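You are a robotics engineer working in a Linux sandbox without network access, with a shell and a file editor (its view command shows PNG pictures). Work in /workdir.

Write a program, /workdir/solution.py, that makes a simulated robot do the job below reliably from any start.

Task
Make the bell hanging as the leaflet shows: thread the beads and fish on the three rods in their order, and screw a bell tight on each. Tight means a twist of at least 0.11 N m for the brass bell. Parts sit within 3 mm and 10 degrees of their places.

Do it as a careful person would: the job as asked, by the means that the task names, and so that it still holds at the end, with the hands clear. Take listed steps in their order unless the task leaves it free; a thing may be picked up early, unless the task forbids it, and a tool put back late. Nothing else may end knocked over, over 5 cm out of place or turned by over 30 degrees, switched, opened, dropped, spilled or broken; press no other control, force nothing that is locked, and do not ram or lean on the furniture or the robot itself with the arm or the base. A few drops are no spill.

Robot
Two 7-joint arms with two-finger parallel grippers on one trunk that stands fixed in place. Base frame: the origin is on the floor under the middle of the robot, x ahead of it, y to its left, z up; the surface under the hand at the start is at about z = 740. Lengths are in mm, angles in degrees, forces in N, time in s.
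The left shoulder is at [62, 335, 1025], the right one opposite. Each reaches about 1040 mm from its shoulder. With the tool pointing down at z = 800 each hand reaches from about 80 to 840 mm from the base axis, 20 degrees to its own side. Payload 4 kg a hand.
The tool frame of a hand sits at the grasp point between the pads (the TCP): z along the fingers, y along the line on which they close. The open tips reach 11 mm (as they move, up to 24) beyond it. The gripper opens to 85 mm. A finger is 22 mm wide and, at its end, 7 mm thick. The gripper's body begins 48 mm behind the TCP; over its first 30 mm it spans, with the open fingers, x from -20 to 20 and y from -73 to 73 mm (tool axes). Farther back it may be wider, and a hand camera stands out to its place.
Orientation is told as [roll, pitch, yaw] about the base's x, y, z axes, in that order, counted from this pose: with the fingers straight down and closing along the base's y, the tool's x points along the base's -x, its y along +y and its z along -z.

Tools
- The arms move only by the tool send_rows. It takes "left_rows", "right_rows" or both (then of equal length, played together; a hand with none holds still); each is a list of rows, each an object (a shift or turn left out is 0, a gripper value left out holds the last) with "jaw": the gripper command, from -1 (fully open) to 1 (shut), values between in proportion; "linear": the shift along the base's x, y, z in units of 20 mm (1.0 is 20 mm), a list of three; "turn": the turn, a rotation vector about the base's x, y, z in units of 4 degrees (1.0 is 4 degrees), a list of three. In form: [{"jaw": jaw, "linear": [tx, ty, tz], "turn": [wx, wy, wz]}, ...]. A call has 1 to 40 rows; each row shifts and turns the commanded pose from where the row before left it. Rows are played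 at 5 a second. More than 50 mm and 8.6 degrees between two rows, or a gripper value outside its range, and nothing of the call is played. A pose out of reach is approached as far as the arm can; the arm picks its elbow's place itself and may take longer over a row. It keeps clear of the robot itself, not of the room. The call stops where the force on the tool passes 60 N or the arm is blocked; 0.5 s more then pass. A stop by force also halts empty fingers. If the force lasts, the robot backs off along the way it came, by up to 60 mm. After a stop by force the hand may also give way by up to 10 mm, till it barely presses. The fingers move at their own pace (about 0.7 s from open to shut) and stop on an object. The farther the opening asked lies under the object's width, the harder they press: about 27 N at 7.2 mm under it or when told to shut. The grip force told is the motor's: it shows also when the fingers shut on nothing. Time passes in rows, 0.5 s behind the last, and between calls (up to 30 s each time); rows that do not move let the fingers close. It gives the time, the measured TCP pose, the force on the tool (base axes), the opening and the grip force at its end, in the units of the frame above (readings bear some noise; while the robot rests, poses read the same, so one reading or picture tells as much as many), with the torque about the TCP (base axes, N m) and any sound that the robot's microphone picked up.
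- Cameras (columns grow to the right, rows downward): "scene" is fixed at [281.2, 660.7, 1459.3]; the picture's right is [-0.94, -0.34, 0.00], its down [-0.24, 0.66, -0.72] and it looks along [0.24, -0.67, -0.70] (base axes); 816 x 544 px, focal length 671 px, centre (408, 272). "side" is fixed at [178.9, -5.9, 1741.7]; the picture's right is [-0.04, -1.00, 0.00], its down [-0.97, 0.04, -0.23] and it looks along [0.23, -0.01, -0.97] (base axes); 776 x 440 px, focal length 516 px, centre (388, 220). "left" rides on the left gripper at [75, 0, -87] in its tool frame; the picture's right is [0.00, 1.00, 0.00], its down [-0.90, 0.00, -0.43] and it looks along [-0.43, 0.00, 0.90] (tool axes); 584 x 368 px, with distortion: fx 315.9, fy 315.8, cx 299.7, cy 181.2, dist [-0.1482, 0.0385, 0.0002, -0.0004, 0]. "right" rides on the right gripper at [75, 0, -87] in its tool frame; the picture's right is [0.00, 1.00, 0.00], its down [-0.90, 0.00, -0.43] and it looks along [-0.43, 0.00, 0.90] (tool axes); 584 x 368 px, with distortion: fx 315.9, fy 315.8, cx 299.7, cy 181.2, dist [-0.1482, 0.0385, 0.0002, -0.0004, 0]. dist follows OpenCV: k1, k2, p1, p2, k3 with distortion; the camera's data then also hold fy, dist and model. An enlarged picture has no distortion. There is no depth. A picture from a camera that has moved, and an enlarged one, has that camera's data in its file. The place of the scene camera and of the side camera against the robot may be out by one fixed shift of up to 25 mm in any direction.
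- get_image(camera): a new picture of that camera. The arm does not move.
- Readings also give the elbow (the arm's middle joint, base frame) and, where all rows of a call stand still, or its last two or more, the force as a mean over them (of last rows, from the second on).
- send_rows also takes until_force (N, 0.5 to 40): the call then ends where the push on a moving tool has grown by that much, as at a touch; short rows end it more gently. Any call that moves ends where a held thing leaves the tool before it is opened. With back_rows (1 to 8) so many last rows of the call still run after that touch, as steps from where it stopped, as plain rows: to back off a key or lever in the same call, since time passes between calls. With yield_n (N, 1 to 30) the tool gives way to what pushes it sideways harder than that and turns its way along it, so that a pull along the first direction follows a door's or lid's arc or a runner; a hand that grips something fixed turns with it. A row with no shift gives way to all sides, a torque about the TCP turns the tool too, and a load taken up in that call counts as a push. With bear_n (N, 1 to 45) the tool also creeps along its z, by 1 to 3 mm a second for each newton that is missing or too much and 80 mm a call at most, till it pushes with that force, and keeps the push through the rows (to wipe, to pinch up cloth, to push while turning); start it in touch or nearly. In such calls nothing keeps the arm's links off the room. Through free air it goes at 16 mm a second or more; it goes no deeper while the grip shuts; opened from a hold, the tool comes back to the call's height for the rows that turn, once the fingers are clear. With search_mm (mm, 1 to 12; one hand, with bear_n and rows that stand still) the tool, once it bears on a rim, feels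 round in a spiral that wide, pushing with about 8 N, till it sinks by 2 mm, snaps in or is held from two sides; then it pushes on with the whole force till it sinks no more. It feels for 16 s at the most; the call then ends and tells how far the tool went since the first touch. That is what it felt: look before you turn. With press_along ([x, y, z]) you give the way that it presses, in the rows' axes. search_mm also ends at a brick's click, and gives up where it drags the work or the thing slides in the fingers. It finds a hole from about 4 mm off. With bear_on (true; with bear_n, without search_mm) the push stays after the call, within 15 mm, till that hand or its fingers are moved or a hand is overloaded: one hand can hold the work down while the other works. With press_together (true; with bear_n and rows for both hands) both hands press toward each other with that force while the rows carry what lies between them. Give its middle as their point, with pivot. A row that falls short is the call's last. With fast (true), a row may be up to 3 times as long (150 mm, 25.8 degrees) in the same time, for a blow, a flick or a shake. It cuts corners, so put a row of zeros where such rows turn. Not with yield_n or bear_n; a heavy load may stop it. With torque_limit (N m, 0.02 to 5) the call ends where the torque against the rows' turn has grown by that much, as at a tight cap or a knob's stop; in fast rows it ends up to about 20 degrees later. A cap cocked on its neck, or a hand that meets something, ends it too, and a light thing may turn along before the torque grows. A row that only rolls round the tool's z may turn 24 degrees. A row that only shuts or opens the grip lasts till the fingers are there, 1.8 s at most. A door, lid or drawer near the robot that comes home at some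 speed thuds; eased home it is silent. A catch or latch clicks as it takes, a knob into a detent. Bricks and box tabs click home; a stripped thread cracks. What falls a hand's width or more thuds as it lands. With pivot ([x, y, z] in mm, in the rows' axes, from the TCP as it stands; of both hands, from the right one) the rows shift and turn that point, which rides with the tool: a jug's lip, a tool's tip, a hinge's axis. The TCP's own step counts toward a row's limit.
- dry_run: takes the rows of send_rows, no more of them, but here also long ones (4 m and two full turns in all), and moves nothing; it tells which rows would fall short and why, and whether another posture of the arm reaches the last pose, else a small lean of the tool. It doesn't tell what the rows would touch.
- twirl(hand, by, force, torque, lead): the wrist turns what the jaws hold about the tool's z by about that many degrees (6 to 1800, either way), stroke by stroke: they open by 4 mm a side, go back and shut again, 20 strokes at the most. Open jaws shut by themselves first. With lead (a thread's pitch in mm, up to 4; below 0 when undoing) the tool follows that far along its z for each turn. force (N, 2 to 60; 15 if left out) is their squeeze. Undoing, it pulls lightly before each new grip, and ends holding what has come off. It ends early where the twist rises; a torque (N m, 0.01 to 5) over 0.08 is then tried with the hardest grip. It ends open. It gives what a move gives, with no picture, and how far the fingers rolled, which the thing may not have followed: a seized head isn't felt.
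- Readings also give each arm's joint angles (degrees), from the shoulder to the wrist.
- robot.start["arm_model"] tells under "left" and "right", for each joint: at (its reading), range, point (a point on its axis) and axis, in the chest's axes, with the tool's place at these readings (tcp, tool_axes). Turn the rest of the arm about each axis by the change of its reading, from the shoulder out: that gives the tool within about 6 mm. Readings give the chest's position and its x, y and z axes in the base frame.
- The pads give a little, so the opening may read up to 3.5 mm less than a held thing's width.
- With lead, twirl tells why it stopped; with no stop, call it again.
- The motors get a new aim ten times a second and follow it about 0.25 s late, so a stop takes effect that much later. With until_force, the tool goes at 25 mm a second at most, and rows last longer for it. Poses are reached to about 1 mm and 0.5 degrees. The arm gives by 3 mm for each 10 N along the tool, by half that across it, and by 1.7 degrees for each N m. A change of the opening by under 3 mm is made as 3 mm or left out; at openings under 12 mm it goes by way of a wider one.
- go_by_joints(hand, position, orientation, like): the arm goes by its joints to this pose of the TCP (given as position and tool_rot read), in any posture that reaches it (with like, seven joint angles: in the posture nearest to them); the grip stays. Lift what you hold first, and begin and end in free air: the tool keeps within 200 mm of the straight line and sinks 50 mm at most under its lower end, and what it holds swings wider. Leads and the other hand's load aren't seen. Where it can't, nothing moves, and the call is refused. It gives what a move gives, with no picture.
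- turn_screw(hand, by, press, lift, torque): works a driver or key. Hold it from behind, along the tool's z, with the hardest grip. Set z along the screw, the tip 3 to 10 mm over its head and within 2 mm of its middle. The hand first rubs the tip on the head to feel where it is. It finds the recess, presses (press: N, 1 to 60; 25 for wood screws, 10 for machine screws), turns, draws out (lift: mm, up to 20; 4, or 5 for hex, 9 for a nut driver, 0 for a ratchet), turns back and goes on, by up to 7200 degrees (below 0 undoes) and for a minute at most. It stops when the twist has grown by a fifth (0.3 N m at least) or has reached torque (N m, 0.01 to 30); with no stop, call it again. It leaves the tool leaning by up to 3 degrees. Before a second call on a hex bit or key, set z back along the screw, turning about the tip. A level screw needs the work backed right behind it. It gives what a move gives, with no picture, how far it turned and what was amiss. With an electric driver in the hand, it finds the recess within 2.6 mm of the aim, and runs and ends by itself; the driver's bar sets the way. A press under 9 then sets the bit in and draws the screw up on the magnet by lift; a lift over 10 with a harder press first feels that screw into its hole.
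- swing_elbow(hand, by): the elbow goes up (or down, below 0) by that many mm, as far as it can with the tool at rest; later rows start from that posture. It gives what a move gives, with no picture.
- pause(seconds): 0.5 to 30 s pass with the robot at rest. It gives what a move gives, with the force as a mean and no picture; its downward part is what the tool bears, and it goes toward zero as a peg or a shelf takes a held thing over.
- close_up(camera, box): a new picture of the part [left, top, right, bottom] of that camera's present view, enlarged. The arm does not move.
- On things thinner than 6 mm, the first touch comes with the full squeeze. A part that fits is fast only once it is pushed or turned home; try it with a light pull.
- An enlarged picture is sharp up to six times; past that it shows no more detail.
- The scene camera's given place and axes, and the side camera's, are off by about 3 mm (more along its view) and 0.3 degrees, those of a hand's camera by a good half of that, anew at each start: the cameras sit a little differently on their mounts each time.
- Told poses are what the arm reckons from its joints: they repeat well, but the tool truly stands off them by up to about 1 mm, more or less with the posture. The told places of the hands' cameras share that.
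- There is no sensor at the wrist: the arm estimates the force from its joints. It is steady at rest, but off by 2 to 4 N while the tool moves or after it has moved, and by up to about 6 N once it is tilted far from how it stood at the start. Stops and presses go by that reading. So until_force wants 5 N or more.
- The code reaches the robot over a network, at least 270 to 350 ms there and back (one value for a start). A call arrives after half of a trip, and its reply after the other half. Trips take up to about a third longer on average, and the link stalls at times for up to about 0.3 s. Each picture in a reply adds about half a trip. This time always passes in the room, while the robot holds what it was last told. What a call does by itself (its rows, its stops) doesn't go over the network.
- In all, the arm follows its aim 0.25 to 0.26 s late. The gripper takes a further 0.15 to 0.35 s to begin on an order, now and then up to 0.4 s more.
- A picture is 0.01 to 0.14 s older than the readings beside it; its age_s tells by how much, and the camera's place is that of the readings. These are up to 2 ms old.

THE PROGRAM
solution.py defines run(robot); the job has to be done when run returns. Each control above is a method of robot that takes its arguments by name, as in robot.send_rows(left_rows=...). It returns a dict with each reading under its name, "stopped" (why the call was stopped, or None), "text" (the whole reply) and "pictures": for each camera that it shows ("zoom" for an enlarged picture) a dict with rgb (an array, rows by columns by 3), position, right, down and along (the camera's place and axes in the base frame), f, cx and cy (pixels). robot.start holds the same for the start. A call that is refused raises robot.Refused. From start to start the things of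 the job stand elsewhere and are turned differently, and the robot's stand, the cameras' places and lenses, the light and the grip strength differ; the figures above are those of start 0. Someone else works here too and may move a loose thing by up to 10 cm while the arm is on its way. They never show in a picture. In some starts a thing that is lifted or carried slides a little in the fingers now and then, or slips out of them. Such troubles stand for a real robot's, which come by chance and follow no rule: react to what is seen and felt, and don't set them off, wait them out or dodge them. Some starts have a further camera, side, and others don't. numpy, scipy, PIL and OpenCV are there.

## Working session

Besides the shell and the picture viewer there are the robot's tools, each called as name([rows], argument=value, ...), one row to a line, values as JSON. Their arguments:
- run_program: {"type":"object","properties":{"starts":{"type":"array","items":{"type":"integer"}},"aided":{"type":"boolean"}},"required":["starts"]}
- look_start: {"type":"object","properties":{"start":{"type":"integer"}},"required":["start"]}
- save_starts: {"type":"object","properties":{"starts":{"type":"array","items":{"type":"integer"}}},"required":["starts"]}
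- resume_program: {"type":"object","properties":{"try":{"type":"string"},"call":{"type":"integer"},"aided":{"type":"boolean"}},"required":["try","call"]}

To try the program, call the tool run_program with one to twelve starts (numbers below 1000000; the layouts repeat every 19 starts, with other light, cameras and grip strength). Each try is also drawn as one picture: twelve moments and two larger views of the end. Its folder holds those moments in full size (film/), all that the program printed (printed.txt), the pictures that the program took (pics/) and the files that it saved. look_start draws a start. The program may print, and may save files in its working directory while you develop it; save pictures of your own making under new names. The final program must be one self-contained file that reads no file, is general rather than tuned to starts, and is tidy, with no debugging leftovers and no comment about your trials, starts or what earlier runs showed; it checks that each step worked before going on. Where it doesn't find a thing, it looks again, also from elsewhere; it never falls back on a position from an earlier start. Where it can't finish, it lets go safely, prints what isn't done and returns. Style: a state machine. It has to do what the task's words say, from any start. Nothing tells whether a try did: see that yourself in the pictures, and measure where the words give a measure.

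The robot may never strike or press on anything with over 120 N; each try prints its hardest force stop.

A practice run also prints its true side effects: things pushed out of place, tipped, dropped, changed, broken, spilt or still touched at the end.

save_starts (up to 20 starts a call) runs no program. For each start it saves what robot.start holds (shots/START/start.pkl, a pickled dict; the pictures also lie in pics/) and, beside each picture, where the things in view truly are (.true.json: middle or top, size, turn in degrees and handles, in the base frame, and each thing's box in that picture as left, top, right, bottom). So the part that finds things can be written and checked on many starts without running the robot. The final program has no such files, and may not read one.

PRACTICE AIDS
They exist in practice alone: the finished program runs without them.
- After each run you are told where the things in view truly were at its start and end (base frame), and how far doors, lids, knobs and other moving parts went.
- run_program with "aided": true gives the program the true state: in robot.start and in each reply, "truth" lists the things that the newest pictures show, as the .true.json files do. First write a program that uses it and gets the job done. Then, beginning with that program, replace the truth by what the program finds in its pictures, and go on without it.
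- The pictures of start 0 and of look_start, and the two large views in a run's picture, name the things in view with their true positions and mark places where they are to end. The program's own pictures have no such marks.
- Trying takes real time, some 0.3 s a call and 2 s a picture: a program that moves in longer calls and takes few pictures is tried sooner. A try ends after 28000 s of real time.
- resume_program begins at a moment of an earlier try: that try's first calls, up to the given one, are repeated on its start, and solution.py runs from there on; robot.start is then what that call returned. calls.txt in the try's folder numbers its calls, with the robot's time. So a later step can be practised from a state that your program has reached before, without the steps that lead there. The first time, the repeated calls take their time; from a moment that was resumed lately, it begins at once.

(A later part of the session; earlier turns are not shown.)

```bash
cd /workdir; cat src/p3b_bench.py src/p4_arm.py
```

```text
# ---------------------------------------------------------------- what is known of the table

def levelled(pose, z):
    return Pose(pose.p, turn(Z, heading(pose.R[:, 0]))).at_height(z)


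def find_bar(view):
    """The bar's pose from a view of the whole table, or None."""
    plan = Plan((150, -600), (1000, 600), 3.0)
    red = plan.mosaic([view], [colour_maps(view)["red"]], BAR_Z)
    pose, score = plan.best_place(red, rectangle(BAR_SIZE), rectangle(BAR_SIZE, 15), BAR_Z, range(-88, 90, 4))
    pose, found = fit([BAR, *ROD_SHAPES.values()], pose, [view], (10, 10, *FLAT, 4), reach=8, spacing=3)
    return pose if score > 0.6 and found.share() > 0.4 else None


class Bench:
    """The bar, what stands round it, the loose parts, and the parts on the rods."""

    def __init__(self, bar):
        self.bar, self.holder = bar, bar.at_height(HOLDER_Z)
        self.mat, self.leaflet, self.strips = None, None, []
        self.loose, self.stacks = [], {rod: [] for rod in RODS}
        self.plan = Plan(bar.p - [450, 650, 0], bar.p + [450, 650, 0], 1.0)

    def find_fixtures(self, views):
        """Finds the mat, the peg strips and the leaflet; tells whether all of them showed."""
        self.holder = self.bar.at_height(HOLDER_Z)
        beside_bar = self.bar.at_height(MAT_Z).to_base(rectangle((220, 420)))
        maps = [colour_maps(view, beside_bar) for view in views]
        plan = Plan(self.bar.p - [400, 520, 0], self.bar.p + [400, 520, 0], 3.0)
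        yaw, scores = heading(self.bar.R[:, 0]), []

        def mosaic(colour, z):
            return plan.mosaic(views, [m[colour] for m in maps], z)

        def find_plate(likeness, size, z, yaws):
            pose, score = plan.best_place(likeness, rectangle(size), rectangle(size, 15), z, yaws)
            scores.append(score)
            pose = fit([plate(size)], pose, views, (5, 5, *FLAT, 3), reach=6, spacing=4)[0]
            return levelled(pose, z)

        self.mat = find_plate(mosaic("dark", MAT_Z), MAT_SIZE, MAT_Z, yaw + np.arange(-10, 11, 2))
        wood = mosaic("wood", STRIP_Z)
        wood[~plan.footprint(self.mat.to_base(rectangle(MAT_SIZE, -6)))] = -1
        self.strips = []
        for size, _, _ in STRIPS:
            self.strips.append(find_plate(wood, size, STRIP_Z, range(-88, 90, 4)))
            wood[plan.footprint(self.strips[-1].to_base(rectangle(size, 10)))] = -1
        paper = mosaic("paper", LEAFLET_Z)
        paper[self.mat.to_local(plan.places(TABLE_Z))[..., 0] < MAT_SIZE[0] / 2] = 0
        width = LEAFLET_SIZE[1]
        foot, score = plan.best_place(paper, rectangle((24, width)) + 12 * X, rectangle((48, width + 60)),
                                      LEAFLET_Z, yaw + np.arange(-30, 31, 2))
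        self.leaflet = fit([LEAFLET], Pose(foot.p, foot.R @ turn(Y, LEAFLET_LEAN - 90)), views,
                           (8, 8, 1, 0.01, 3, 3), foot.R, reach=10, spacing=5)[0]
        return min(scores + [score]) > 0.45

    def level_at(self, point):
        """The height of what lies under a loose part at this place."""
        floors = [(pose, size, STRIP_Z) for pose, (size, _, _) in zip(self.strips, STRIPS)]
        for pose, size, z in floors + [(self.holder, HOLDER_SIZE, HOLDER_Z), (self.mat, MAT_SIZE, MAT_Z)]:
            if np.all(np.abs(pose.to_local(point)[:2]) < np.array(size) / 2 + 1):
                return z
        return TABLE_Z

    def rod_tip(self, rod):
        y, length = RODS[rod]
        return self.bar.to_base([0, y, length])

    def next_seat(self, rod, shape):
        """Where the next part on this rod belongs, with a fish's head to the left."""
        height = sum(2 * part.shape.half_height for part in self.stacks[rod]) + shape.half_height
        return self.bar @ Pose(np.array([0, RODS[rod][0], height]), turn(Z, -90))

    def threaded(self):
        return [part for stack in self.stacks.values() for part in stack]

    def move_bar(self, bar):
        for part in self.threaded():
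            part.pose = bar @ self.bar.inverse() @ part.pose
        self.bar = bar

    def sight_rod(self, rod, view):
        """Where the rod's tip is by this close view, or None if it isn't near its place. The bar follows it."""
        filled = sum(2 * part.shape.half_height for part in self.stacks[rod])
        bare = rod_shape(*RODS[rod], filled)
        on_bar = [Shape("part", [(self.bar.inverse() @ part.pose).to_base(piece) for piece in part.shape.pieces])
                  for part in self.stacks[rod][-1:]]
        work = Shape("work", [piece for shape in [bare, *on_bar] for piece in shape.pieces])
        bar, _ = fit([BAR, work], self.bar, [view], (3, 3, 0.7, 0.2, 0.2, 1.5), reach=4)
        bar, found = fit([bare], bar, [view], (0.7, 0.7, 0.3, 0.1, 0.1, 0.1), reach=1.5, spacing=0.5)
        if found.share() < 0.3:
            return None
        self.move_bar(levelled(bar, BAR_Z))
        return bar.to_base([0, *RODS[rod]])

    def solids(self, without):
        """All that stands on the table, but for the leaflet and one part, as convex sets of points."""
        yield self.bar.to_base(block(np.add(BAR_SIZE, (0, 32)), 20))
        yield self.holder.to_base(rectangle(HOLDER_SIZE))
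        yield from (self.bar.to_base(rod.points) for rod in ROD_SHAPES.values())
        if self.mat:
            yield self.mat.to_base(rectangle(MAT_SIZE, 3))
        for pose, (size, pegs, height) in zip(self.strips, STRIPS):
            yield pose.to_base(rectangle(size))
            yield from (pose.to_base(ring(2.2, height, 8) + x * X) for x in pegs)
        for part in self.loose + self.threaded():
            if part is not without:
                yield from map(part.pose.to_base, part.shape.pieces)

    def colours(self, view):
        return colour_maps(view, self.mat.to_base(rectangle(MAT_SIZE)))

    def hide_work(self, view):
        """Hides what could pass for a loose part: the work itself and the leaflet's drawings."""
        view.hide(self.bar.to_base(block(np.add(BAR_SIZE, (0, 32)), 20, 2)))
        view.hide(self.leaflet.to_base(LEAFLET.points), 2)
        for rod in ROD_SHAPES.values():
            view.hide(self.bar.to_base(rod.points), 2)
        for part in self.threaded():
            view.hide(part.points(), 3)

    def update(self, views):
        """Brings the loose parts in line with new views."""
        holder, sightings, covers = self.holder.to_base(block(HOLDER_SIZE, 21, 2)), [], {}
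        for view in views:
            self.hide_work(view)
            maps = self.colours(view)
            view.paint(maps["white"], holder, 0.0)
            sightings += [(readings, view) for readings in spot(view, maps, self.level_at)]
            for part in self.loose:
                if part.seen(view) > 0.6:
                    covers[part] = max(covers.get(part, 0.0), part.cover(view, maps))
        self.loose = [part for part in self.loose if covers.get(part, 1.0) > 0.25]
        sightings.sort(key=lambda sighting: -sighting[0][0].merit)
        while sightings:
            first = sightings[0][0][0]
            eyes = {part: view.camera.p for readings, view in sightings if first.overlaps(readings[0])
                    for part in readings}
            sightings = [sighting for sighting in sightings if not first.overlaps(sighting[0][0])]
            part = measure(distinct(eyes, 4), eyes, [view for view in views if first.seen(view) > 0.6])
            near_mat = np.all(np.abs(self.mat.to_local(part.pose.p)[:2]) < np.array(MAT_SIZE) / 2 + 190)
            if near_mat and part.share > 0.38:
                part.failures = max((old.failures for old in self.loose if part.overlaps(old)), default=0)
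                self.loose = [old for old in self.loose if not part.overlaps(old)] + [part]


class Terrain:
    """How high things stand over each place of the table, widened by several margins."""

    FINGER_MARGINS, TRAVEL_MARGIN = (5, 3, 1), 15

    def __init__(self, bench, without=None):
        self.plan = bench.plan
        heights = np.full(self.plan.size, TABLE_Z, np.float32)
        for points in bench.solids(without):
            np.maximum(heights, points[:, 2].max(), out=heights, where=self.plan.footprint(points))
        if bench.leaflet:
            sheet = bench.leaflet.shifted(3 * bench.leaflet.R[:, 2])
            under = self.plan.footprint(sheet.to_base(rectangle(LEAFLET_SIZE, 6) + LEAFLET_SIZE[0] / 2 * X))
            rise = (sheet.p - self.plan.places(0.0)[under]) @ sheet.R[:, 2] / sheet.R[2, 2]
            heights[under] = np.maximum(heights[under], rise)
        self.bare = heights
        self.heights = {m: cv2.dilate(heights, cv2.getStructuringElement(cv2.MORPH_ELLIPSE, (2 * m + 1,) * 2))
                        for m in self.FINGER_MARGINS}
        self.heights[self.TRAVEL_MARGIN] = cv2.dilate(heights, np.ones((2 * self.TRAVEL_MARGIN + 1,) * 2))

    def clearance(self, points, margin):
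        """How far the points could sink before they touch."""
        return float((points[:, 2] - self.heights[margin][self.plan.index(points)]).min())

    def room(self, tool, opening, width):
        """The margin that the fingers keep beside things at this pose; 0 where the hand does not fit."""
        fingers, body = map(tool.to_base, hand_points(opening, width))
        margin = next((m for m in self.FINGER_MARGINS if self.clearance(fingers, m) >= 2), 0)
        return margin if margin and self.clearance(body, 3) >= 3 else 0

    def raised_clear(self, tool, points):
        """The tool pose, raised if its points (tool frame) would come close to anything."""
        return tool.shifted(max(0.0, 8 - self.clearance(tool.to_base(points), 5)) * Z)

    def free_spots(self, near, count):
        """Bare places on the mat: the roomy ones near that point first."""
        room = cv2.distanceTransform((np.abs(self.bare - MAT_Z) < 1).astype(np.uint8), cv2.DIST_L2, 3)
        places = self.plan.places(MAT_Z)
        worth = np.where(room > 24, np.minimum(room, 70) - 0.1 * np.linalg.norm(places - near, axis=2), -np.inf)
        spots = []
        while len(spots) < count and np.isfinite(worth.max()):
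            row, column = np.unravel_index(worth.argmax(), worth.shape)
            spots.append(places[row, column])
            worth[max(row - 40, 0):row + 40, max(column - 40, 0):column + 40] = -np.inf
        return spots


# ---------------------------------------------------------------- the arms

class Blocked(Exception):
    """A move did not get where it was meant to."""


class OutOfReach(Blocked):
    """The arm has no way to a pose."""


class Dropped(Exception):
    """The part has left the fingers."""


class Kinematics:
    """The arm's joints, to tell beforehand which poses it reaches and in what posture."""

    EASY = np.array([0.0, 20.0, -25.0, 85.0, 10.0, 80.0, 0.0])
    PULL = np.array([0.3, 0.3, 1.0, 0.0, 0.3, 0.3, 0.0])
    SPARE = np.array([10.0, 10.0, 10.0, 1.0, 10.0, 5.0, 15.0])

    def __init__(self, start, side):
        model = start["arm_model"][side]
        chest = Pose(np.array(start["chest position"]), np.array(start["chest axes"]).T)
        self.at = np.array(model["at"])
        self.low, self.high = np.array(model["range"]).T
        self.points = chest.to_base(model["point"])
        self.axes = unit(np.array(model["axis"]) @ chest.R.T)
        self.tool = chest @ Pose(np.array(model["tcp"]), np.array(model["tool_axes"]).T)
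        self.shoulder = self.points[1]
        self.hand_length = np.linalg.norm(self.points[5] - self.tool.p)
        self.span = (np.linalg.norm(self.points[3] - self.points[1])
                     + np.linalg.norm(self.points[5] - self.points[3]))
        self.roll_per_yaw = float(np.sign(self.axes[6] @ Z))

    def forward(self, q):
        moved = Pose(np.zeros(3))
        points, axes = np.empty((7, 3)), np.empty((7, 3))
        for i in range(7):
            points[i], axes[i] = moved.to_base(self.points[i]), moved.R @ self.axes[i]
            R = turn(axes[i], q[i] - self.at[i])
            moved = Pose(points[i] - R @ points[i], R) @ moved
        return moved @ self.tool, points, axes

    def stretch(self, pose):
        """The distance from shoulder to wrist at this tool pose."""
        return np.linalg.norm(pose.backed(self.hand_length).p - self.shoulder)

    def within_reach(self, pose):
        """The pose, moved level toward or away from the shoulder if the arm could not take it up."""
        wrist = pose.backed(self.hand_length).p - self.shoulder
        stretch = np.clip(np.linalg.norm(wrist), 290.0, self.span - 4)
        level = np.sqrt(max(stretch ** 2 - wrist[2] ** 2, 0.0)) * unit(wrist[:2])
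        return pose.shifted(np.r_[level - wrist[:2], 0.0])

    def strain(self, pose):
        """How near its limits the arm is at this pose: 0 at ease, infinite where it does not reach."""
        stretch = self.stretch(pose)
        q = self.solve(pose) if stretch < self.span - 2 else None
        if q is None:
            return np.inf
        return (max(0.0, stretch - self.span + 30) / 15 + max(0.0, 350 - stretch) / 40
                + max(0.0, abs(q[6]) - 125) / 15 + max(0.0, abs(q[5]) - 100) / 10)

    def solve(self, pose):
        """Joint angles for this tool pose in an easy posture, or None."""
        wrist = pose.backed(self.hand_length).p
        if not 250 < self.stretch(pose) < self.span + 5 or wrist[0] < 150:
            return None
        q = self.EASY.copy()
        q[0] = np.sign(self.axes[0] @ Z) * heading(wrist - self.shoulder) - 15
        yaw_error = pose.lean_and_yaw()[1] - self.forward(q)[0].lean_and_yaw()[1]
        q[6] = self.roll_per_yaw * wrap(yaw_error)
        low, high = self.low + self.SPARE, self.high - self.SPARE
        for _ in range(40):
            tool, points, axes = self.forward(q)
            error = np.r_[pose.p - tool.p, 4 * turn_of(pose.R @ tool.R.T)]
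            J = np.r_[np.radians(np.cross(axes, tool.p - points)).T, 4 * axes.T]
            q[6] = wrap(q[6])
            inside = np.clip(q, low + 4, high - 4)
            cramped = (inside != q) & (np.arange(7) != 3)
            pull = 1e-3 * np.where(cramped, 30.0, self.PULL) + 1e-4
            aim = np.where(cramped, inside, np.where(self.PULL > 0, self.EASY, q))
            step = np.linalg.solve(J.T @ J + np.diag(pull), J.T @ error + pull * (aim - q))
            q += step * min(1.0, 25.0 / np.abs(step).max())
            q[3] = max(q[3], self.low[3])
            if np.abs(step).max() < 0.2:
                break
        fits = np.linalg.norm(error) < 2.5 and np.all((q > low) & (q < high))
        return q if fits else None


class Arm:
    """One arm with its gripper and camera."""

    def __init__(self, robot, side):
        self.robot, self.side, self.sign = robot, side, 1 if side == "left" else -1
        self.joints = Kinematics(robot.start, side)
        self.lens = robot.start["pictures"][side]
        self.take(robot.start, resync=True)
        self.mount = self.pose.inverse() @ camera_pose(self.lens)
        self.mount_error = Pose(np.zeros(3))
        self.load = np.zeros((0, 3))

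    def take(self, reply, resync=False):
        """Keeps the readings of a reply."""
        self.reply = reply
        R = Rotation.from_euler("xyz", self.reading("tool_rot"), degrees=True).as_matrix()
        self.pose = Pose(self.reading("position"), R @ TOOL_DOWN)
        self.q = self.reading("joint angles")
        self.gap = float(self.reading("finger_gap"))
        if resync or reply["stopped"]:
            self.aim = self.pose
        return reply["stopped"]

    def reading(self, name):
        return np.array(self.reply[f"{self.side}_{name}"], float)

    def rows(self, poses):
        return [{"linear": ((b.p - a.p) / 20).tolist(), "turn": (turn_of(b.R @ a.R.T) / 4).tolist()}
                for a, b in zip([self.aim] + poses, poses)]

    def send(self, rows, **options):
        stopped = self.take(self.robot.send_rows(**{f"{self.side}_rows": rows}, **options))
        if stopped and "left the tool" in stopped:
            raise Dropped
        return stopped

    def play(self, poses, **options):
        """Follows the poses; returns why the arm stopped early, or None."""
        for first in range(0, len(poses), 40):
            batch = poses[first:first + 40]
            rows = self.rows(batch)
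            self.aim = batch[-1]
            stopped = self.send(rows, **options)
            if not stopped and np.linalg.norm(self.pose.p - self.aim.p) > 4:
                stopped = self.send([{}] * 3)
            if not stopped and np.linalg.norm(self.pose.p - self.aim.p) > 6:
                self.aim, stopped = self.pose, "fell short"
            if stopped:
                return stopped
        return None

    def line(self, pose, step=25.0, **options):
        return self.play(between(self.aim, pose, step), **options)

    def settle(self, pose):
        """Goes to a nearby pose and takes out most of what the arm lands beside it."""
        stopped = self.line(pose)
        for _ in range(2):
            error = pose.p - self.pose.p
            if stopped or np.abs(error[:2]).max() < 0.4:
                break
            stopped = self.line(self.aim.shifted(0.6 * error))
        return stopped

    def set_gap(self, gap):
        return self.send([{"jaw": float(np.clip(1 - 2 * gap / 85.0, -1, 1))}])

    def twirl(self, degrees, torque):
        return self.take(self.robot.twirl(hand=self.side, by=degrees, lead=THREAD_PITCH, torque=torque), resync=True)

    def points(self):
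        """The hand as it stands, with what it holds, in the tool frame."""
        gap = 5 * round(self.gap / 5)
        return np.vstack([*hand_points(gap, gap), self.load])

    def route(self, goal, terrain):
        """Poses that lead to the goal: straight up, across just clear of the terrain, straight down."""
        q = self.joints.solve(goal)
        if q is None:
            raise OutOfReach("no posture there")
        short = wrap(goal.lean_and_yaw()[1] - self.aim.lean_and_yaw()[1])
        by_wrist = self.joints.roll_per_yaw * (q[6] - self.q[6])
        way = [self.aim] + between(self.aim, goal, 28, short + 360.0 * round((by_wrist - short) / 360.0))
        if terrain is not None:
            points, order = self.points(), np.arange(len(way))
            apart = np.abs(order[:, None] - order)
            for _ in range(2):
                way = [self.joints.within_reach(pose) for pose in way]
                need = np.array([pose.p[2] + 15 - terrain.clearance(pose.to_base(points), terrain.TRAVEL_MARGIN)
                                 for pose in way])
                floor = (need - 25 * np.maximum(apart - 1, 0)).max(1)
                way = [pose.at_height(max(pose.p[2], z)) for pose, z in zip(way, floor)]
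        way = [self.joints.within_reach(pose) for pose in way]
        poses = []
        for a, b in zip([self.aim] + way, way + [goal]):
            poses += between(a, b, 40) + [b] * (b is way[0] or b is way[-1] or b is goal)
        return poses

    def reaches(self, poses):
        """Whether the robot itself finds that it can follow the poses."""
        rows = self.rows(poses[::-1][::len(poses) // 40 + 1][::-1])
        return "fall short" not in self.robot.dry_run(**{f"{self.side}_rows": rows})["text"]

    def fly(self, goal, terrain):
        """Travels to the goal, by way of a fresh posture if the present one does not get there."""
        poses = self.route(goal, terrain)
        if not self.reaches(poses):
            self.go_home(terrain)
            poses = self.route(goal, terrain)
            if not self.reaches(poses):
                raise OutOfReach("no way there")
        stopped = self.play(poses)
        if not stopped and np.linalg.norm(self.pose.p - goal.p) > 2.5:
            self.aim = self.pose
            stopped = self.line(goal)
        if stopped:
            raise Blocked(stopped)

    def go_home(self, terrain=None):
        """Takes up an easy posture, high over this arm's side of the table."""
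        home = Pose(np.array([400.0, 280.0 * self.sign, 1100.0]), tool_turn(90 * self.sign))
        if terrain is not None:
            self.play(self.route(home, terrain))
        if self.pose.p[2] < 1000:
            self.line(self.joints.within_reach(self.pose.at_height(1050)), 40)
        angles = Rotation.from_matrix(home.R @ TOOL_DOWN).as_euler("xyz", degrees=True)
        try:
            self.take(self.robot.go_by_joints(hand=self.side, position=home.p.tolist(), orientation=angles.tolist(),
                                              like=self.joints.solve(home).tolist()), resync=True)
        except self.robot.Refused as refusal:
            raise Blocked(str(refusal))

    def park(self, terrain):
        self.fly(Pose(np.array([360.0, 480.0 * self.sign, 1080.0]), tool_turn(90 * self.sign)), terrain)

    def pose_to_see(self, point, distance, R, off_axis=(0.0, 0.0)):
        """The tool pose with axes R that has the point at that distance from the camera.

        off_axis is how far right and down of the picture's middle it is to show, in degrees.
        """
        ray = unit(np.r_[np.tan(np.radians(off_axis)), 1.0])
        return Pose(point - R @ self.mount.to_base(distance * ray), R)

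    def picture(self, point=None, radius=None):
        """An enlarged picture that shows a ball around the point, or else the whole view."""
        height, width = self.lens["rgb"].shape[:2]
        box = np.array([0.0, 0.0, width, height])
        if point is not None:
            seen = (self.pose @ self.mount.shifted(self.mount_error.p)).to_local(point)
            x = seen[:2] / seen[2]
            k1, k2 = self.lens["dist"][:2]
            middle = (x * (1 + k1 * (x @ x) + k2 * (x @ x) ** 2) * self.lens["f"]
                      + [self.lens["cx"], self.lens["cy"]])
            half = np.array([width / height, 1.0]) * np.clip(
                radius * self.lens["f"] / seen[2], height / 12, height / 2)
            middle = np.clip(middle, half, box[2:] - half)
            box = np.r_[middle - half, middle + half]
        picture = self.robot.close_up(camera=self.side, box=[int(round(b)) for b in box])["pictures"]["zoom"]
        self.pose = camera_pose(picture) @ self.mount.inverse()
        return View(picture, self.pose, self.gap, self.mount_error)
```

```bash
cd /workdir; cat src/p5_plan.py; cat dev/wrap.py
```

```text
# ---------------------------------------------------------------- choosing grips and places

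MOST_LEAN = 55.0            # of the tool from the vertical
MOST_SLANT = 30.0           # of the tool from a part's hole, for threading
BELL_SEAT = 3.0             # a bell stands this much higher before it is screwed on
RELAY_COST = 9.0            # of setting a part down and taking it anew
ROOM_COST = {5: 0.0, 3: 0.7, 1: 3.0, 0: np.inf}


@dataclass
class Hold:
    """How a part sits in the hand."""
    shape: Shape
    held: Pose               # the part in the tool frame
    width: float
    opening: float

    def upright(self):
        """The same hold, with the end of the hole that faces the palm as the part's top where it has two."""
        if self.shape is BELL or self.held.R[2, 2] <= 0:
            return self
        return replace(self, held=Pose(self.held.p, self.held.R @ turn(X, 180)))

    def slant(self):
        return angle(self.held.R[:, 2], -Z)

    def tool_for(self, part_pose):
        return part_pose @ self.held.inverse()

    def hover(self, part_pose, tip):
        """The tool pose from which the camera sees the part and, just below and beside it, a rod's tip."""
        tool = self.tool_for(part_pose.at_height(tip[2] + self.shape.half_height + 12))
        overhang = (self.shape.points @ self.held.R[0]).max()
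        return tool.shifted(-(overhang + 13) * unit(tool.R[:, 0] * [1, 1, 0]))

    def threadable(self):
        """Whether it can go on a rod as it is held; a fish has to be held by its sides."""
        return self.slant() < MOST_SLANT + 1 and abs(self.width - self.shape.width) < 1

    def least_fall(self, attitude):
        """How far over the mat the part is, in this attitude, when the hand is just clear of it."""
        tool = self.tool_for(Pose(rest_height(self.shape, attitude) * Z, attitude))
        if angle(tool.R[:, 2], -Z) > MOST_LEAN:
            return np.inf
        fingers, body = (tool.to_base(points)[:, 2].min() for points in hand_points(self.opening, self.width))
        return max(0.5, 2.2 - fingers, 3.2 - body)

    def resting_attitude(self):
        """How the part can be set down from this hold, or None.

        If possible it stands, or leans so little that it rights itself; else it lies on its side.
        """
        excess = max(0.0, self.slant() - MOST_LEAN + 0.1)
        toward_upright = turn(unit(np.cross(-self.held.R[2], Z)), excess)
        if excess < (5 if self.shape is BELL else 18) and self.least_fall(toward_upright) < 5:
            return toward_upright
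        on_side = turn(swing(unit(self.held.R[2] * [self.shape is not FISH, 1, 0]), -Z))
        return on_side if self.least_fall(on_side) < 6 else None


@dataclass
class Grip:
    arm: Arm
    part: Part
    rod: str                 # None for a part that is only to be moved out of the way
    tool: Pose
    hold: Hold
    cost: float


@dataclass
class Pinch:
    """A line along which the pads can close on a part, in the part's frame."""
    closing: np.ndarray
    width: float
    middle: np.ndarray
    depths: tuple            # how far the tips may reach past the middle, the best first
    sides: tuple = (0, 3, -3, 6, -6)
    least_slant: float = 0.0


def pinches(shape):
    ends = [Pinch(s * Z, 2 * shape.half_height, 0 * Z, (5, 3, 1)) for s in (1, -1)]
    if shape is FISH:
        return (ends + [Pinch(s * Y, 14.0, 2 * X, (2, -1, -4, -7), (0, 4, -4, 9, -9)) for s in (1, -1)]
                + [Pinch(s * X, 56.0, 5 * X, (5, 3, 2, 1, 0), (0,), 65) for s in (1, -1)])
    middle, depths = (9 * Z, (9, 6, 3)) if shape is BELL else (0 * Z, (5, 3.5, 2))
    return ends + [Pinch(turn(Z, a) @ Y, shape.width, middle, depths) for a in range(0, 360, 15)]


def approaches(part):
    """The ways in which the hand can come at the part, cheapest first: cost, tool axes (part frame), pinch."""
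    found = []
    for pinch in pinches(part.shape):
        closing = pinch.closing
        for slant in range(-180, 180, 10) if abs(part.pose.R[2] @ closing) < 0.5 else ():
            along = turn(closing, slant) @ (Y if closing[2] else -Z)
            lean, off_hole = angle(part.pose.R @ along, -Z), angle(along, -Z)
            if part.shape is not BELL:
                off_hole = min(off_hole, 180 - off_hole)
            if lean <= MOST_LEAN and off_hole >= pinch.least_slant:
                found.append((lean / 20 + off_hole / 14, np.c_[np.cross(closing, along), closing, along], pinch))
    return sorted(found, key=lambda approach: approach[0])


def holds(part, R, pinch):
    """The holds of one approach, cheapest first: cost, tool pose, hold.

    They differ by where the part comes to lie on the pads, and by the opening.
    """
    options = [(0.4 * (pinch.depths[0] - depth) + 0.25 * abs(side) + (11 - spare) / 3, depth, side, spare)
               for depth in pinch.depths for side in pinch.sides for spare in (11, 7)]
    for cost, depth, side, spare in sorted(options):
        tool = Pose(pinch.middle + R @ [side, 0, depth - tip_reach(pinch.width)], R)
        yield cost, part.pose @ tool, Hold(part.shape, tool.inverse(), pinch.width, pinch.width + spare).upright()


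class Planner:
    """Chooses how to take a part, and how to stand the hand to thread it or set it down."""

    def __init__(self, bench, arms):
        self.bench, self.arms = bench, arms

    @staticmethod
    def turning(arm, tool):
        """A small cost for turning the hand away from how it stands."""
        return np.linalg.norm(turn_of(tool.R @ arm.pose.R.T)) / 200

    def threading(self, arm, hold, rod, terrain):
        """Where the part is to be let go on the rod, and the cost; None if it can't be threaded so."""
        seat = self.bench.next_seat(rod, hold.shape)
        seat = seat.shifted((BELL_SEAT if hold.shape is BELL else 0.8) * Z)
        tip = self.bench.rod_tip(rod)
        slide = tip[2] - seat.p[2] + hold.shape.half_height
        best = (None, np.inf)
        turned = [seat @ Pose(np.zeros(3), turn(Z, yaw)) for yaw in range(0, 1 if hold.shape is FISH else 360, 20)]
        for pose in sorted(turned, key=lambda pose: self.turning(arm, hold.tool_for(pose))):
            tool = hold.tool_for(pose)
            cost = self.turning(arm, tool)
            if cost < best[1] - 0.2:
                rise = next((rise for rise in np.arange(0, max(slide - 12, 1), 3.0)
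                             if terrain.room(tool.shifted(rise * Z), hold.opening, hold.width) >= 3), np.inf)
                cost += rise / 30
            if cost < best[1] - 0.2:
                cost += arm.joints.strain(tool.shifted((slide + 8) * Z))
            if cost < best[1] - 0.2:
                cost += arm.joints.strain(hold.hover(pose, tip)) / 2
            if cost < best[1] - 0.2:
                best = (pose.shifted(rise * Z), cost)
        return best

    def setting_down(self, arm, kind, hold, rod, terrain):
        """A pose for the part on a free spot of the mat, from where it can be taken on toward the rod, or None."""
        attitude = hold.resting_attitude()
        if attitude is None:
            return None
        fall, options = hold.least_fall(attitude), []
        for rank, spot in enumerate(terrain.free_spots(np.array([420.0, 0.0, MAT_Z]), 8)):
            for yaw in range(0, 360, 30):
                pose = Pose(spot + (rest_height(hold.shape, attitude) + fall) * Z, turn(Z, yaw) @ attitude)
                tool = hold.tool_for(pose)
                cost = 0.5 * rank + self.turning(arm, tool) + ROOM_COST[terrain.room(tool, hold.opening, hold.width)]
                if np.isfinite(cost):
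                    options.append((cost + max(arm.joints.strain(tool), arm.joints.strain(tool.shifted(60 * Z))), pose))
        poses = [pose for cost, pose in sorted(options, key=lambda option: option[0]) if np.isfinite(cost)]
        for pose in poses[:24:3] if rod else ():
            onward = self.grip(Part(kind, pose.shifted(-fall * Z)), rod, arm, [])
            if onward and onward.cost < (RELAY_COST if attitude[2, 2] > 0.5 else 2 * RELAY_COST + 3):
                return pose
        return poses[0] if poses else None

    def twirling(self, bell, busy_arm):
        """The arm and the tool pose for turning a bell: upright, or leaning the least that brings it in reach."""
        for lean, arm in product(np.arange(0, 6, 0.5), sorted(self.arms, key=lambda arm: arm is not busy_arm)):
            outward = unit((bell.pose.p - arm.joints.shoulder) * [1, 1, 0])
            R = turn(np.cross(outward, Z), lean) @ tool_turn(90 * arm.sign)
            tool = Pose(bell.pose.p + 9 * Z, R).backed(13)
            if np.isfinite(arm.joints.strain(tool.backed(25))):
                return arm, tool
        raise OutOfReach("no arm gets over the bell")

    def grip(self, part, rod, busy_arm, shunned):
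        """The cheapest grip that brings the part toward the rod (or to a free spot, with no rod), or None.

        Grips that are turned like one of the shunned (arm, tool pose) pairs nearby are left out.
        """
        terrain, best, least, onward = Terrain(self.bench, without=part), None, np.inf, {}

        def strain(arm, tool):
            if any(other is arm and np.linalg.norm(pose.p - tool.p) < 60
                   and np.linalg.norm(turn_of(pose.R @ tool.R.T)) < 35 for other, pose in shunned):
                return np.inf
            return max(arm.joints.strain(tool), arm.joints.strain(tool.backed(60)))

        def onward_cost(arm, hold):
            axes = hold.held.R if hold.shape is FISH else hold.held.R[:, 2]
            key = (arm, hold.opening, *np.round(np.r_[hold.held.p, axes.ravel()], 1))
            if key not in onward:
                direct = self.threading(arm, hold, rod, terrain)[1] if rod and hold.threadable() else np.inf
                attitude = hold.resting_attitude()
                by_way_of_mat = np.inf if attitude is None else RELAY_COST * (1 if attitude[2, 2] > 0.5 else 2)
                onward[key] = min(direct, by_way_of_mat)
            return onward[key]

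        for approach_cost, R, pinch in approaches(part):
            strains = {}
            for hold_cost, tool, hold in holds(part, R, pinch):
                if approach_cost + hold_cost + (0 if rod and hold.threadable() else RELAY_COST) > least:
                    break
                room = min(terrain.room(tool.backed(back), hold.opening, hold.width) for back in (0, 15, 35))
                for arm in self.arms if room else ():
                    cost = (approach_cost + hold_cost + ROOM_COST[room] + self.turning(arm, tool)
                            + (arm is not busy_arm) + max(0.0, -arm.sign * tool.p[1] - 100) / 60)
                    if cost < least and arm not in strains:
                        strains[arm] = strain(arm, tool)
                    if cost < least and cost + strains[arm] < least:
                        cost += strains[arm] + onward_cost(arm, hold)
                        if cost < least:
                            best, least = Grip(arm, part, rod, tool, hold, cost), cost
        return best




# ======== dev wrapper
import pickle, time, traceback
np.set_printoptions(precision=1, suppress=True, linewidth=250)
LOGF = None
RECORD = []
CTX = {"state": "", "job": None, "truth": None, "t": 0, "indent": ""}
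def log(*a):
    print(*a, file=LOGF, flush=True)
class Spy:
    def __init__(s, robot): s.r = robot; s.start = robot.start; s.Refused = robot.Refused; s.n = 0
    def __getattr__(s, name):
        f = getattr(s.r, name)
        def g(**k):
            s.n += 1
            try: r = f(**k)
            except s.Refused as e:
                log("    REFUSED", name, str(e)[:200]); raise
            CTX["t"] = r.get("t", CTX["t"]); CTX["n"] = s.n
            if "truth" in r and name in ("close_up", "get_image"): CTX["truth"] = r["truth"]
            if name == "dry_run":
                if "fall short" in r["text"]: log("    dry:", r["text"][:200].replace("\n", " "))
            elif r.get("stopped") and not (CTX["state"] == "thread" and "as was asked" in r["stopped"]) or "heard" in r["text"] or name == "twirl":
                side = "left" if "left_rows" in k or k.get("hand") == "left" else "right"
                log("    stop", name, f"#{s.n}", str(r.get("stopped"))[:110], np.array(r[side + "_position"]), np.array(r[side + "_ft_force"]),
                    {a: r[a] for a in r if a in ("fingers rolled", "strokes", "sound", "heard")}, r["text"][r["text"].find("heard") - 10:][:80] if "heard" in r["text"] else "")
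            return r
        return g
_vi = View.__init__
def _vinit(s, picture, tool, gap, err):
    _vi(s, picture, tool, gap, err)
    j = CTX["job"]
    d = {k: picture[k] for k in ("f", "cx", "cy", "position", "right", "down", "along")}
    d.update(rgb=cv2.imencode(".jpg", picture["rgb"], [cv2.IMWRITE_JPEG_QUALITY, 97, cv2.IMWRITE_JPEG_SAMPLING_FACTOR, cv2.IMWRITE_JPEG_SAMPLING_FACTOR_444])[1].tobytes(),
             tool_p=tool.p, tool_R=tool.R, gap=gap, err=(err.p, err.R), tag=CTX["state"], truth=CTX["truth"], n=CTX.get("n"), fits=[], side=j.arm.side, step=14 - len(j.todo),
             held=(j.hold.held.p, j.hold.held.R, j.hold.width) if j.hold else None, kind=j.grip.part.kind if j.grip else None,
             bar=(j.bench.bar.p, j.bench.bar.R) if j.bench else None)
    s.rec = d; s.idx = len(RECORD); RECORD.append(d)
View.__init__ = _vinit
def nearest_truth(kind, p):
    T = [t for t in CTX["truth"] or [] if t["name"].split()[-1] == kind.split()[-1]]
    if not T: return ""
    t = min(T, key=lambda t: np.linalg.norm(np.array(t["centre"]) - p))
    return f"| true d={p - np.array(t['centre'])} yaw {t['yaw']} tilt {t['tilt']}"
def mid(part): return part.pose.to_base([5.75, 0, 0]) if part.shape is FISH else part.pose.p
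def tell(part): return f"{part.kind} {mid(part)} tilt {part.tilt():.0f} yaw {heading(part.pose.R[:, 0]):.0f} sh {part.share:.2f}"
_pf = Part.fitted
def _fitted(s, views, doubt, **o):
    r = _pf(s, views, doubt, **o)
    if CTX["state"] in ("grasp", "check", "straighten", "inspect") and len(views) == 1:
        views[0].rec["fits"].append((r.kind, r.pose.p, r.pose.R))
        log(f"    fit v{views[0].idx}", tell(r), "moved", r.pose.p - s.pose.p, nearest_truth(r.kind, mid(r)))
    return r
Part.fitted = _fitted
_mh = Job.measure_hold
def _measure_hold(s, view):
    old = s.hold.held; clear = view.clear.copy()
    r = _mh(s, view)
    new = s.hold.held; part = Part(s.grip.part.kind, view.tool @ new)
    after, view.clear = view.clear, clear
    part.share = match([part.shape], part.pose, [view], 0.6).share(); view.clear = after
    view.rec["fits"].append((part.kind, part.pose.p, part.pose.R))
    log(f"    hold v{view.idx} gap {s.arm.gap} held", new.p, "d", new.p - old.p, "dturn", turn_of(new.R @ old.R.T), f"slant {s.hold.slant():.0f} sh {part.share:.2f}", nearest_truth(part.kind, mid(part)))
    return r
Job.measure_hold = _measure_hold
_sr = Bench.sight_rod
def _sight_rod(s, rod, view):
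    old = s.rod_tip(rod); r = _sr(s, rod, view)
    view.rec["tip"] = r
    log("    rod", rod, r, "d", None if r is None else r - old)
    return r
Bench.sight_rod = _sight_rod
_settle, _line = Arm.settle, Arm.line
def _settle2(s, pose):
    n = CTX["n"]; r = _settle(s, pose); CTX["target"] = pose
    log("    settle calls", CTX["n"] - n, "err(tool)", (s.pose.p - pose.p) @ pose.R, "aim", (s.aim.p - pose.p) @ pose.R, "turn", turn_of(pose.R.T @ s.pose.R)); return r
def _line2(s, pose, step=25.0, **o):
    r = _line(s, pose, step, **o)
    if o and CTX["state"] == "thread":
        t = CTX["target"]; d = s.pose.p - t.p
        log("    descent", "STOP" if r else "ok", f"depth {-d[2] - 4:.1f} lat(tool)", (d * [1, 1, 0]) @ t.R[:, :2], "F", s.reading("ft_force"))
    return r
Arm.settle, Arm.line = _settle2, _line2
_cal = calibrate
def calibrate(bar, views):
    r = _cal(bar, views); log("    cal", len(views), r[0].p, f"{heading(r[0].R[:, 0]):.1f}", r[1].p, turn_of(r[1].R), f"{r[2]:.2f}"); return r
def wrap_state(name):
    f = getattr(Job, name)
    def g(s):
        CTX["state"] = name; t0 = time.process_time()
        log(f"{name.upper()} #{CTX.get('n', 0)} t={CTX['t']:.0f}", s.todo[0] if s.todo and name in ("choose", "search") else "")
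        try: r = f(s)
        except Exception as e:
            log("    EXC", type(e).__name__, e); raise
        if name in ("choose", "look") and s.grip and r.name in ("LOOK", "GRASP"):
            G = s.grip
            log("   ", tell(G.part), nearest_truth(G.part.kind, mid(G.part)) if name == "look" else "", f"-> {G.arm.side} {G.rod} cost {G.cost:.1f} lean {angle(G.tool.R[:, 2], -Z):.0f} yaw {G.tool.lean_and_yaw()[1]:.0f} slant {G.hold.slant():.0f} w {G.hold.width:.0f}+{G.hold.opening - G.hold.width:.0f} cpu {time.process_time() - t0:.1f}")
        if name in ("survey", "search"): log("    loose", len(s.bench.loose), [(p.kind[:3] + p.kind[-4:], *p.pose.p.round().astype(int).tolist(), round(float(p.share), 2)) for p in s.bench.loose] if len(s.bench.loose) + len(s.bench.threaded()) != 14 else "")
        if r is not None and r.name not in EXPECT.get(name, (r.name,)): log("    !!", name, "->", r.name); ODD.append(f"{14 - len(s.todo)}:{name}>{r.name.lower()}")
        return r
    setattr(Job, name, g)
ODD = []
EXPECT = dict(find_bar=["CALIBRATE"], calibrate=["SURVEY"], survey=["CHOOSE"], choose=["LOOK"], look=["GRASP"], grasp=["AIM"], aim=["THREAD"], thread=["CHECK"], check=["NEXT", "TIGHTEN"], tighten=["NEXT"], recover=[], search=[], inspect=["FINISH"])
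for _s in State:
    if _s.name != "DONE": wrap_state(_s.name.lower())
def run(robot):
    global LOGF
    LOGF = open("log.txt", "w")
    spy = Spy(robot); job = CTX["job"] = Job(spy)
    try: job.run()
    except Exception:
        log(traceback.format_exc()); print(traceback.format_exc()[-600:])
    finally:
        log("END", CTX["t"]); print(f"t={CTX['t']:.0f}", " ".join(ODD)[:400])
        pickle.dump(RECORD, open("log.pkl", "wb"))
```

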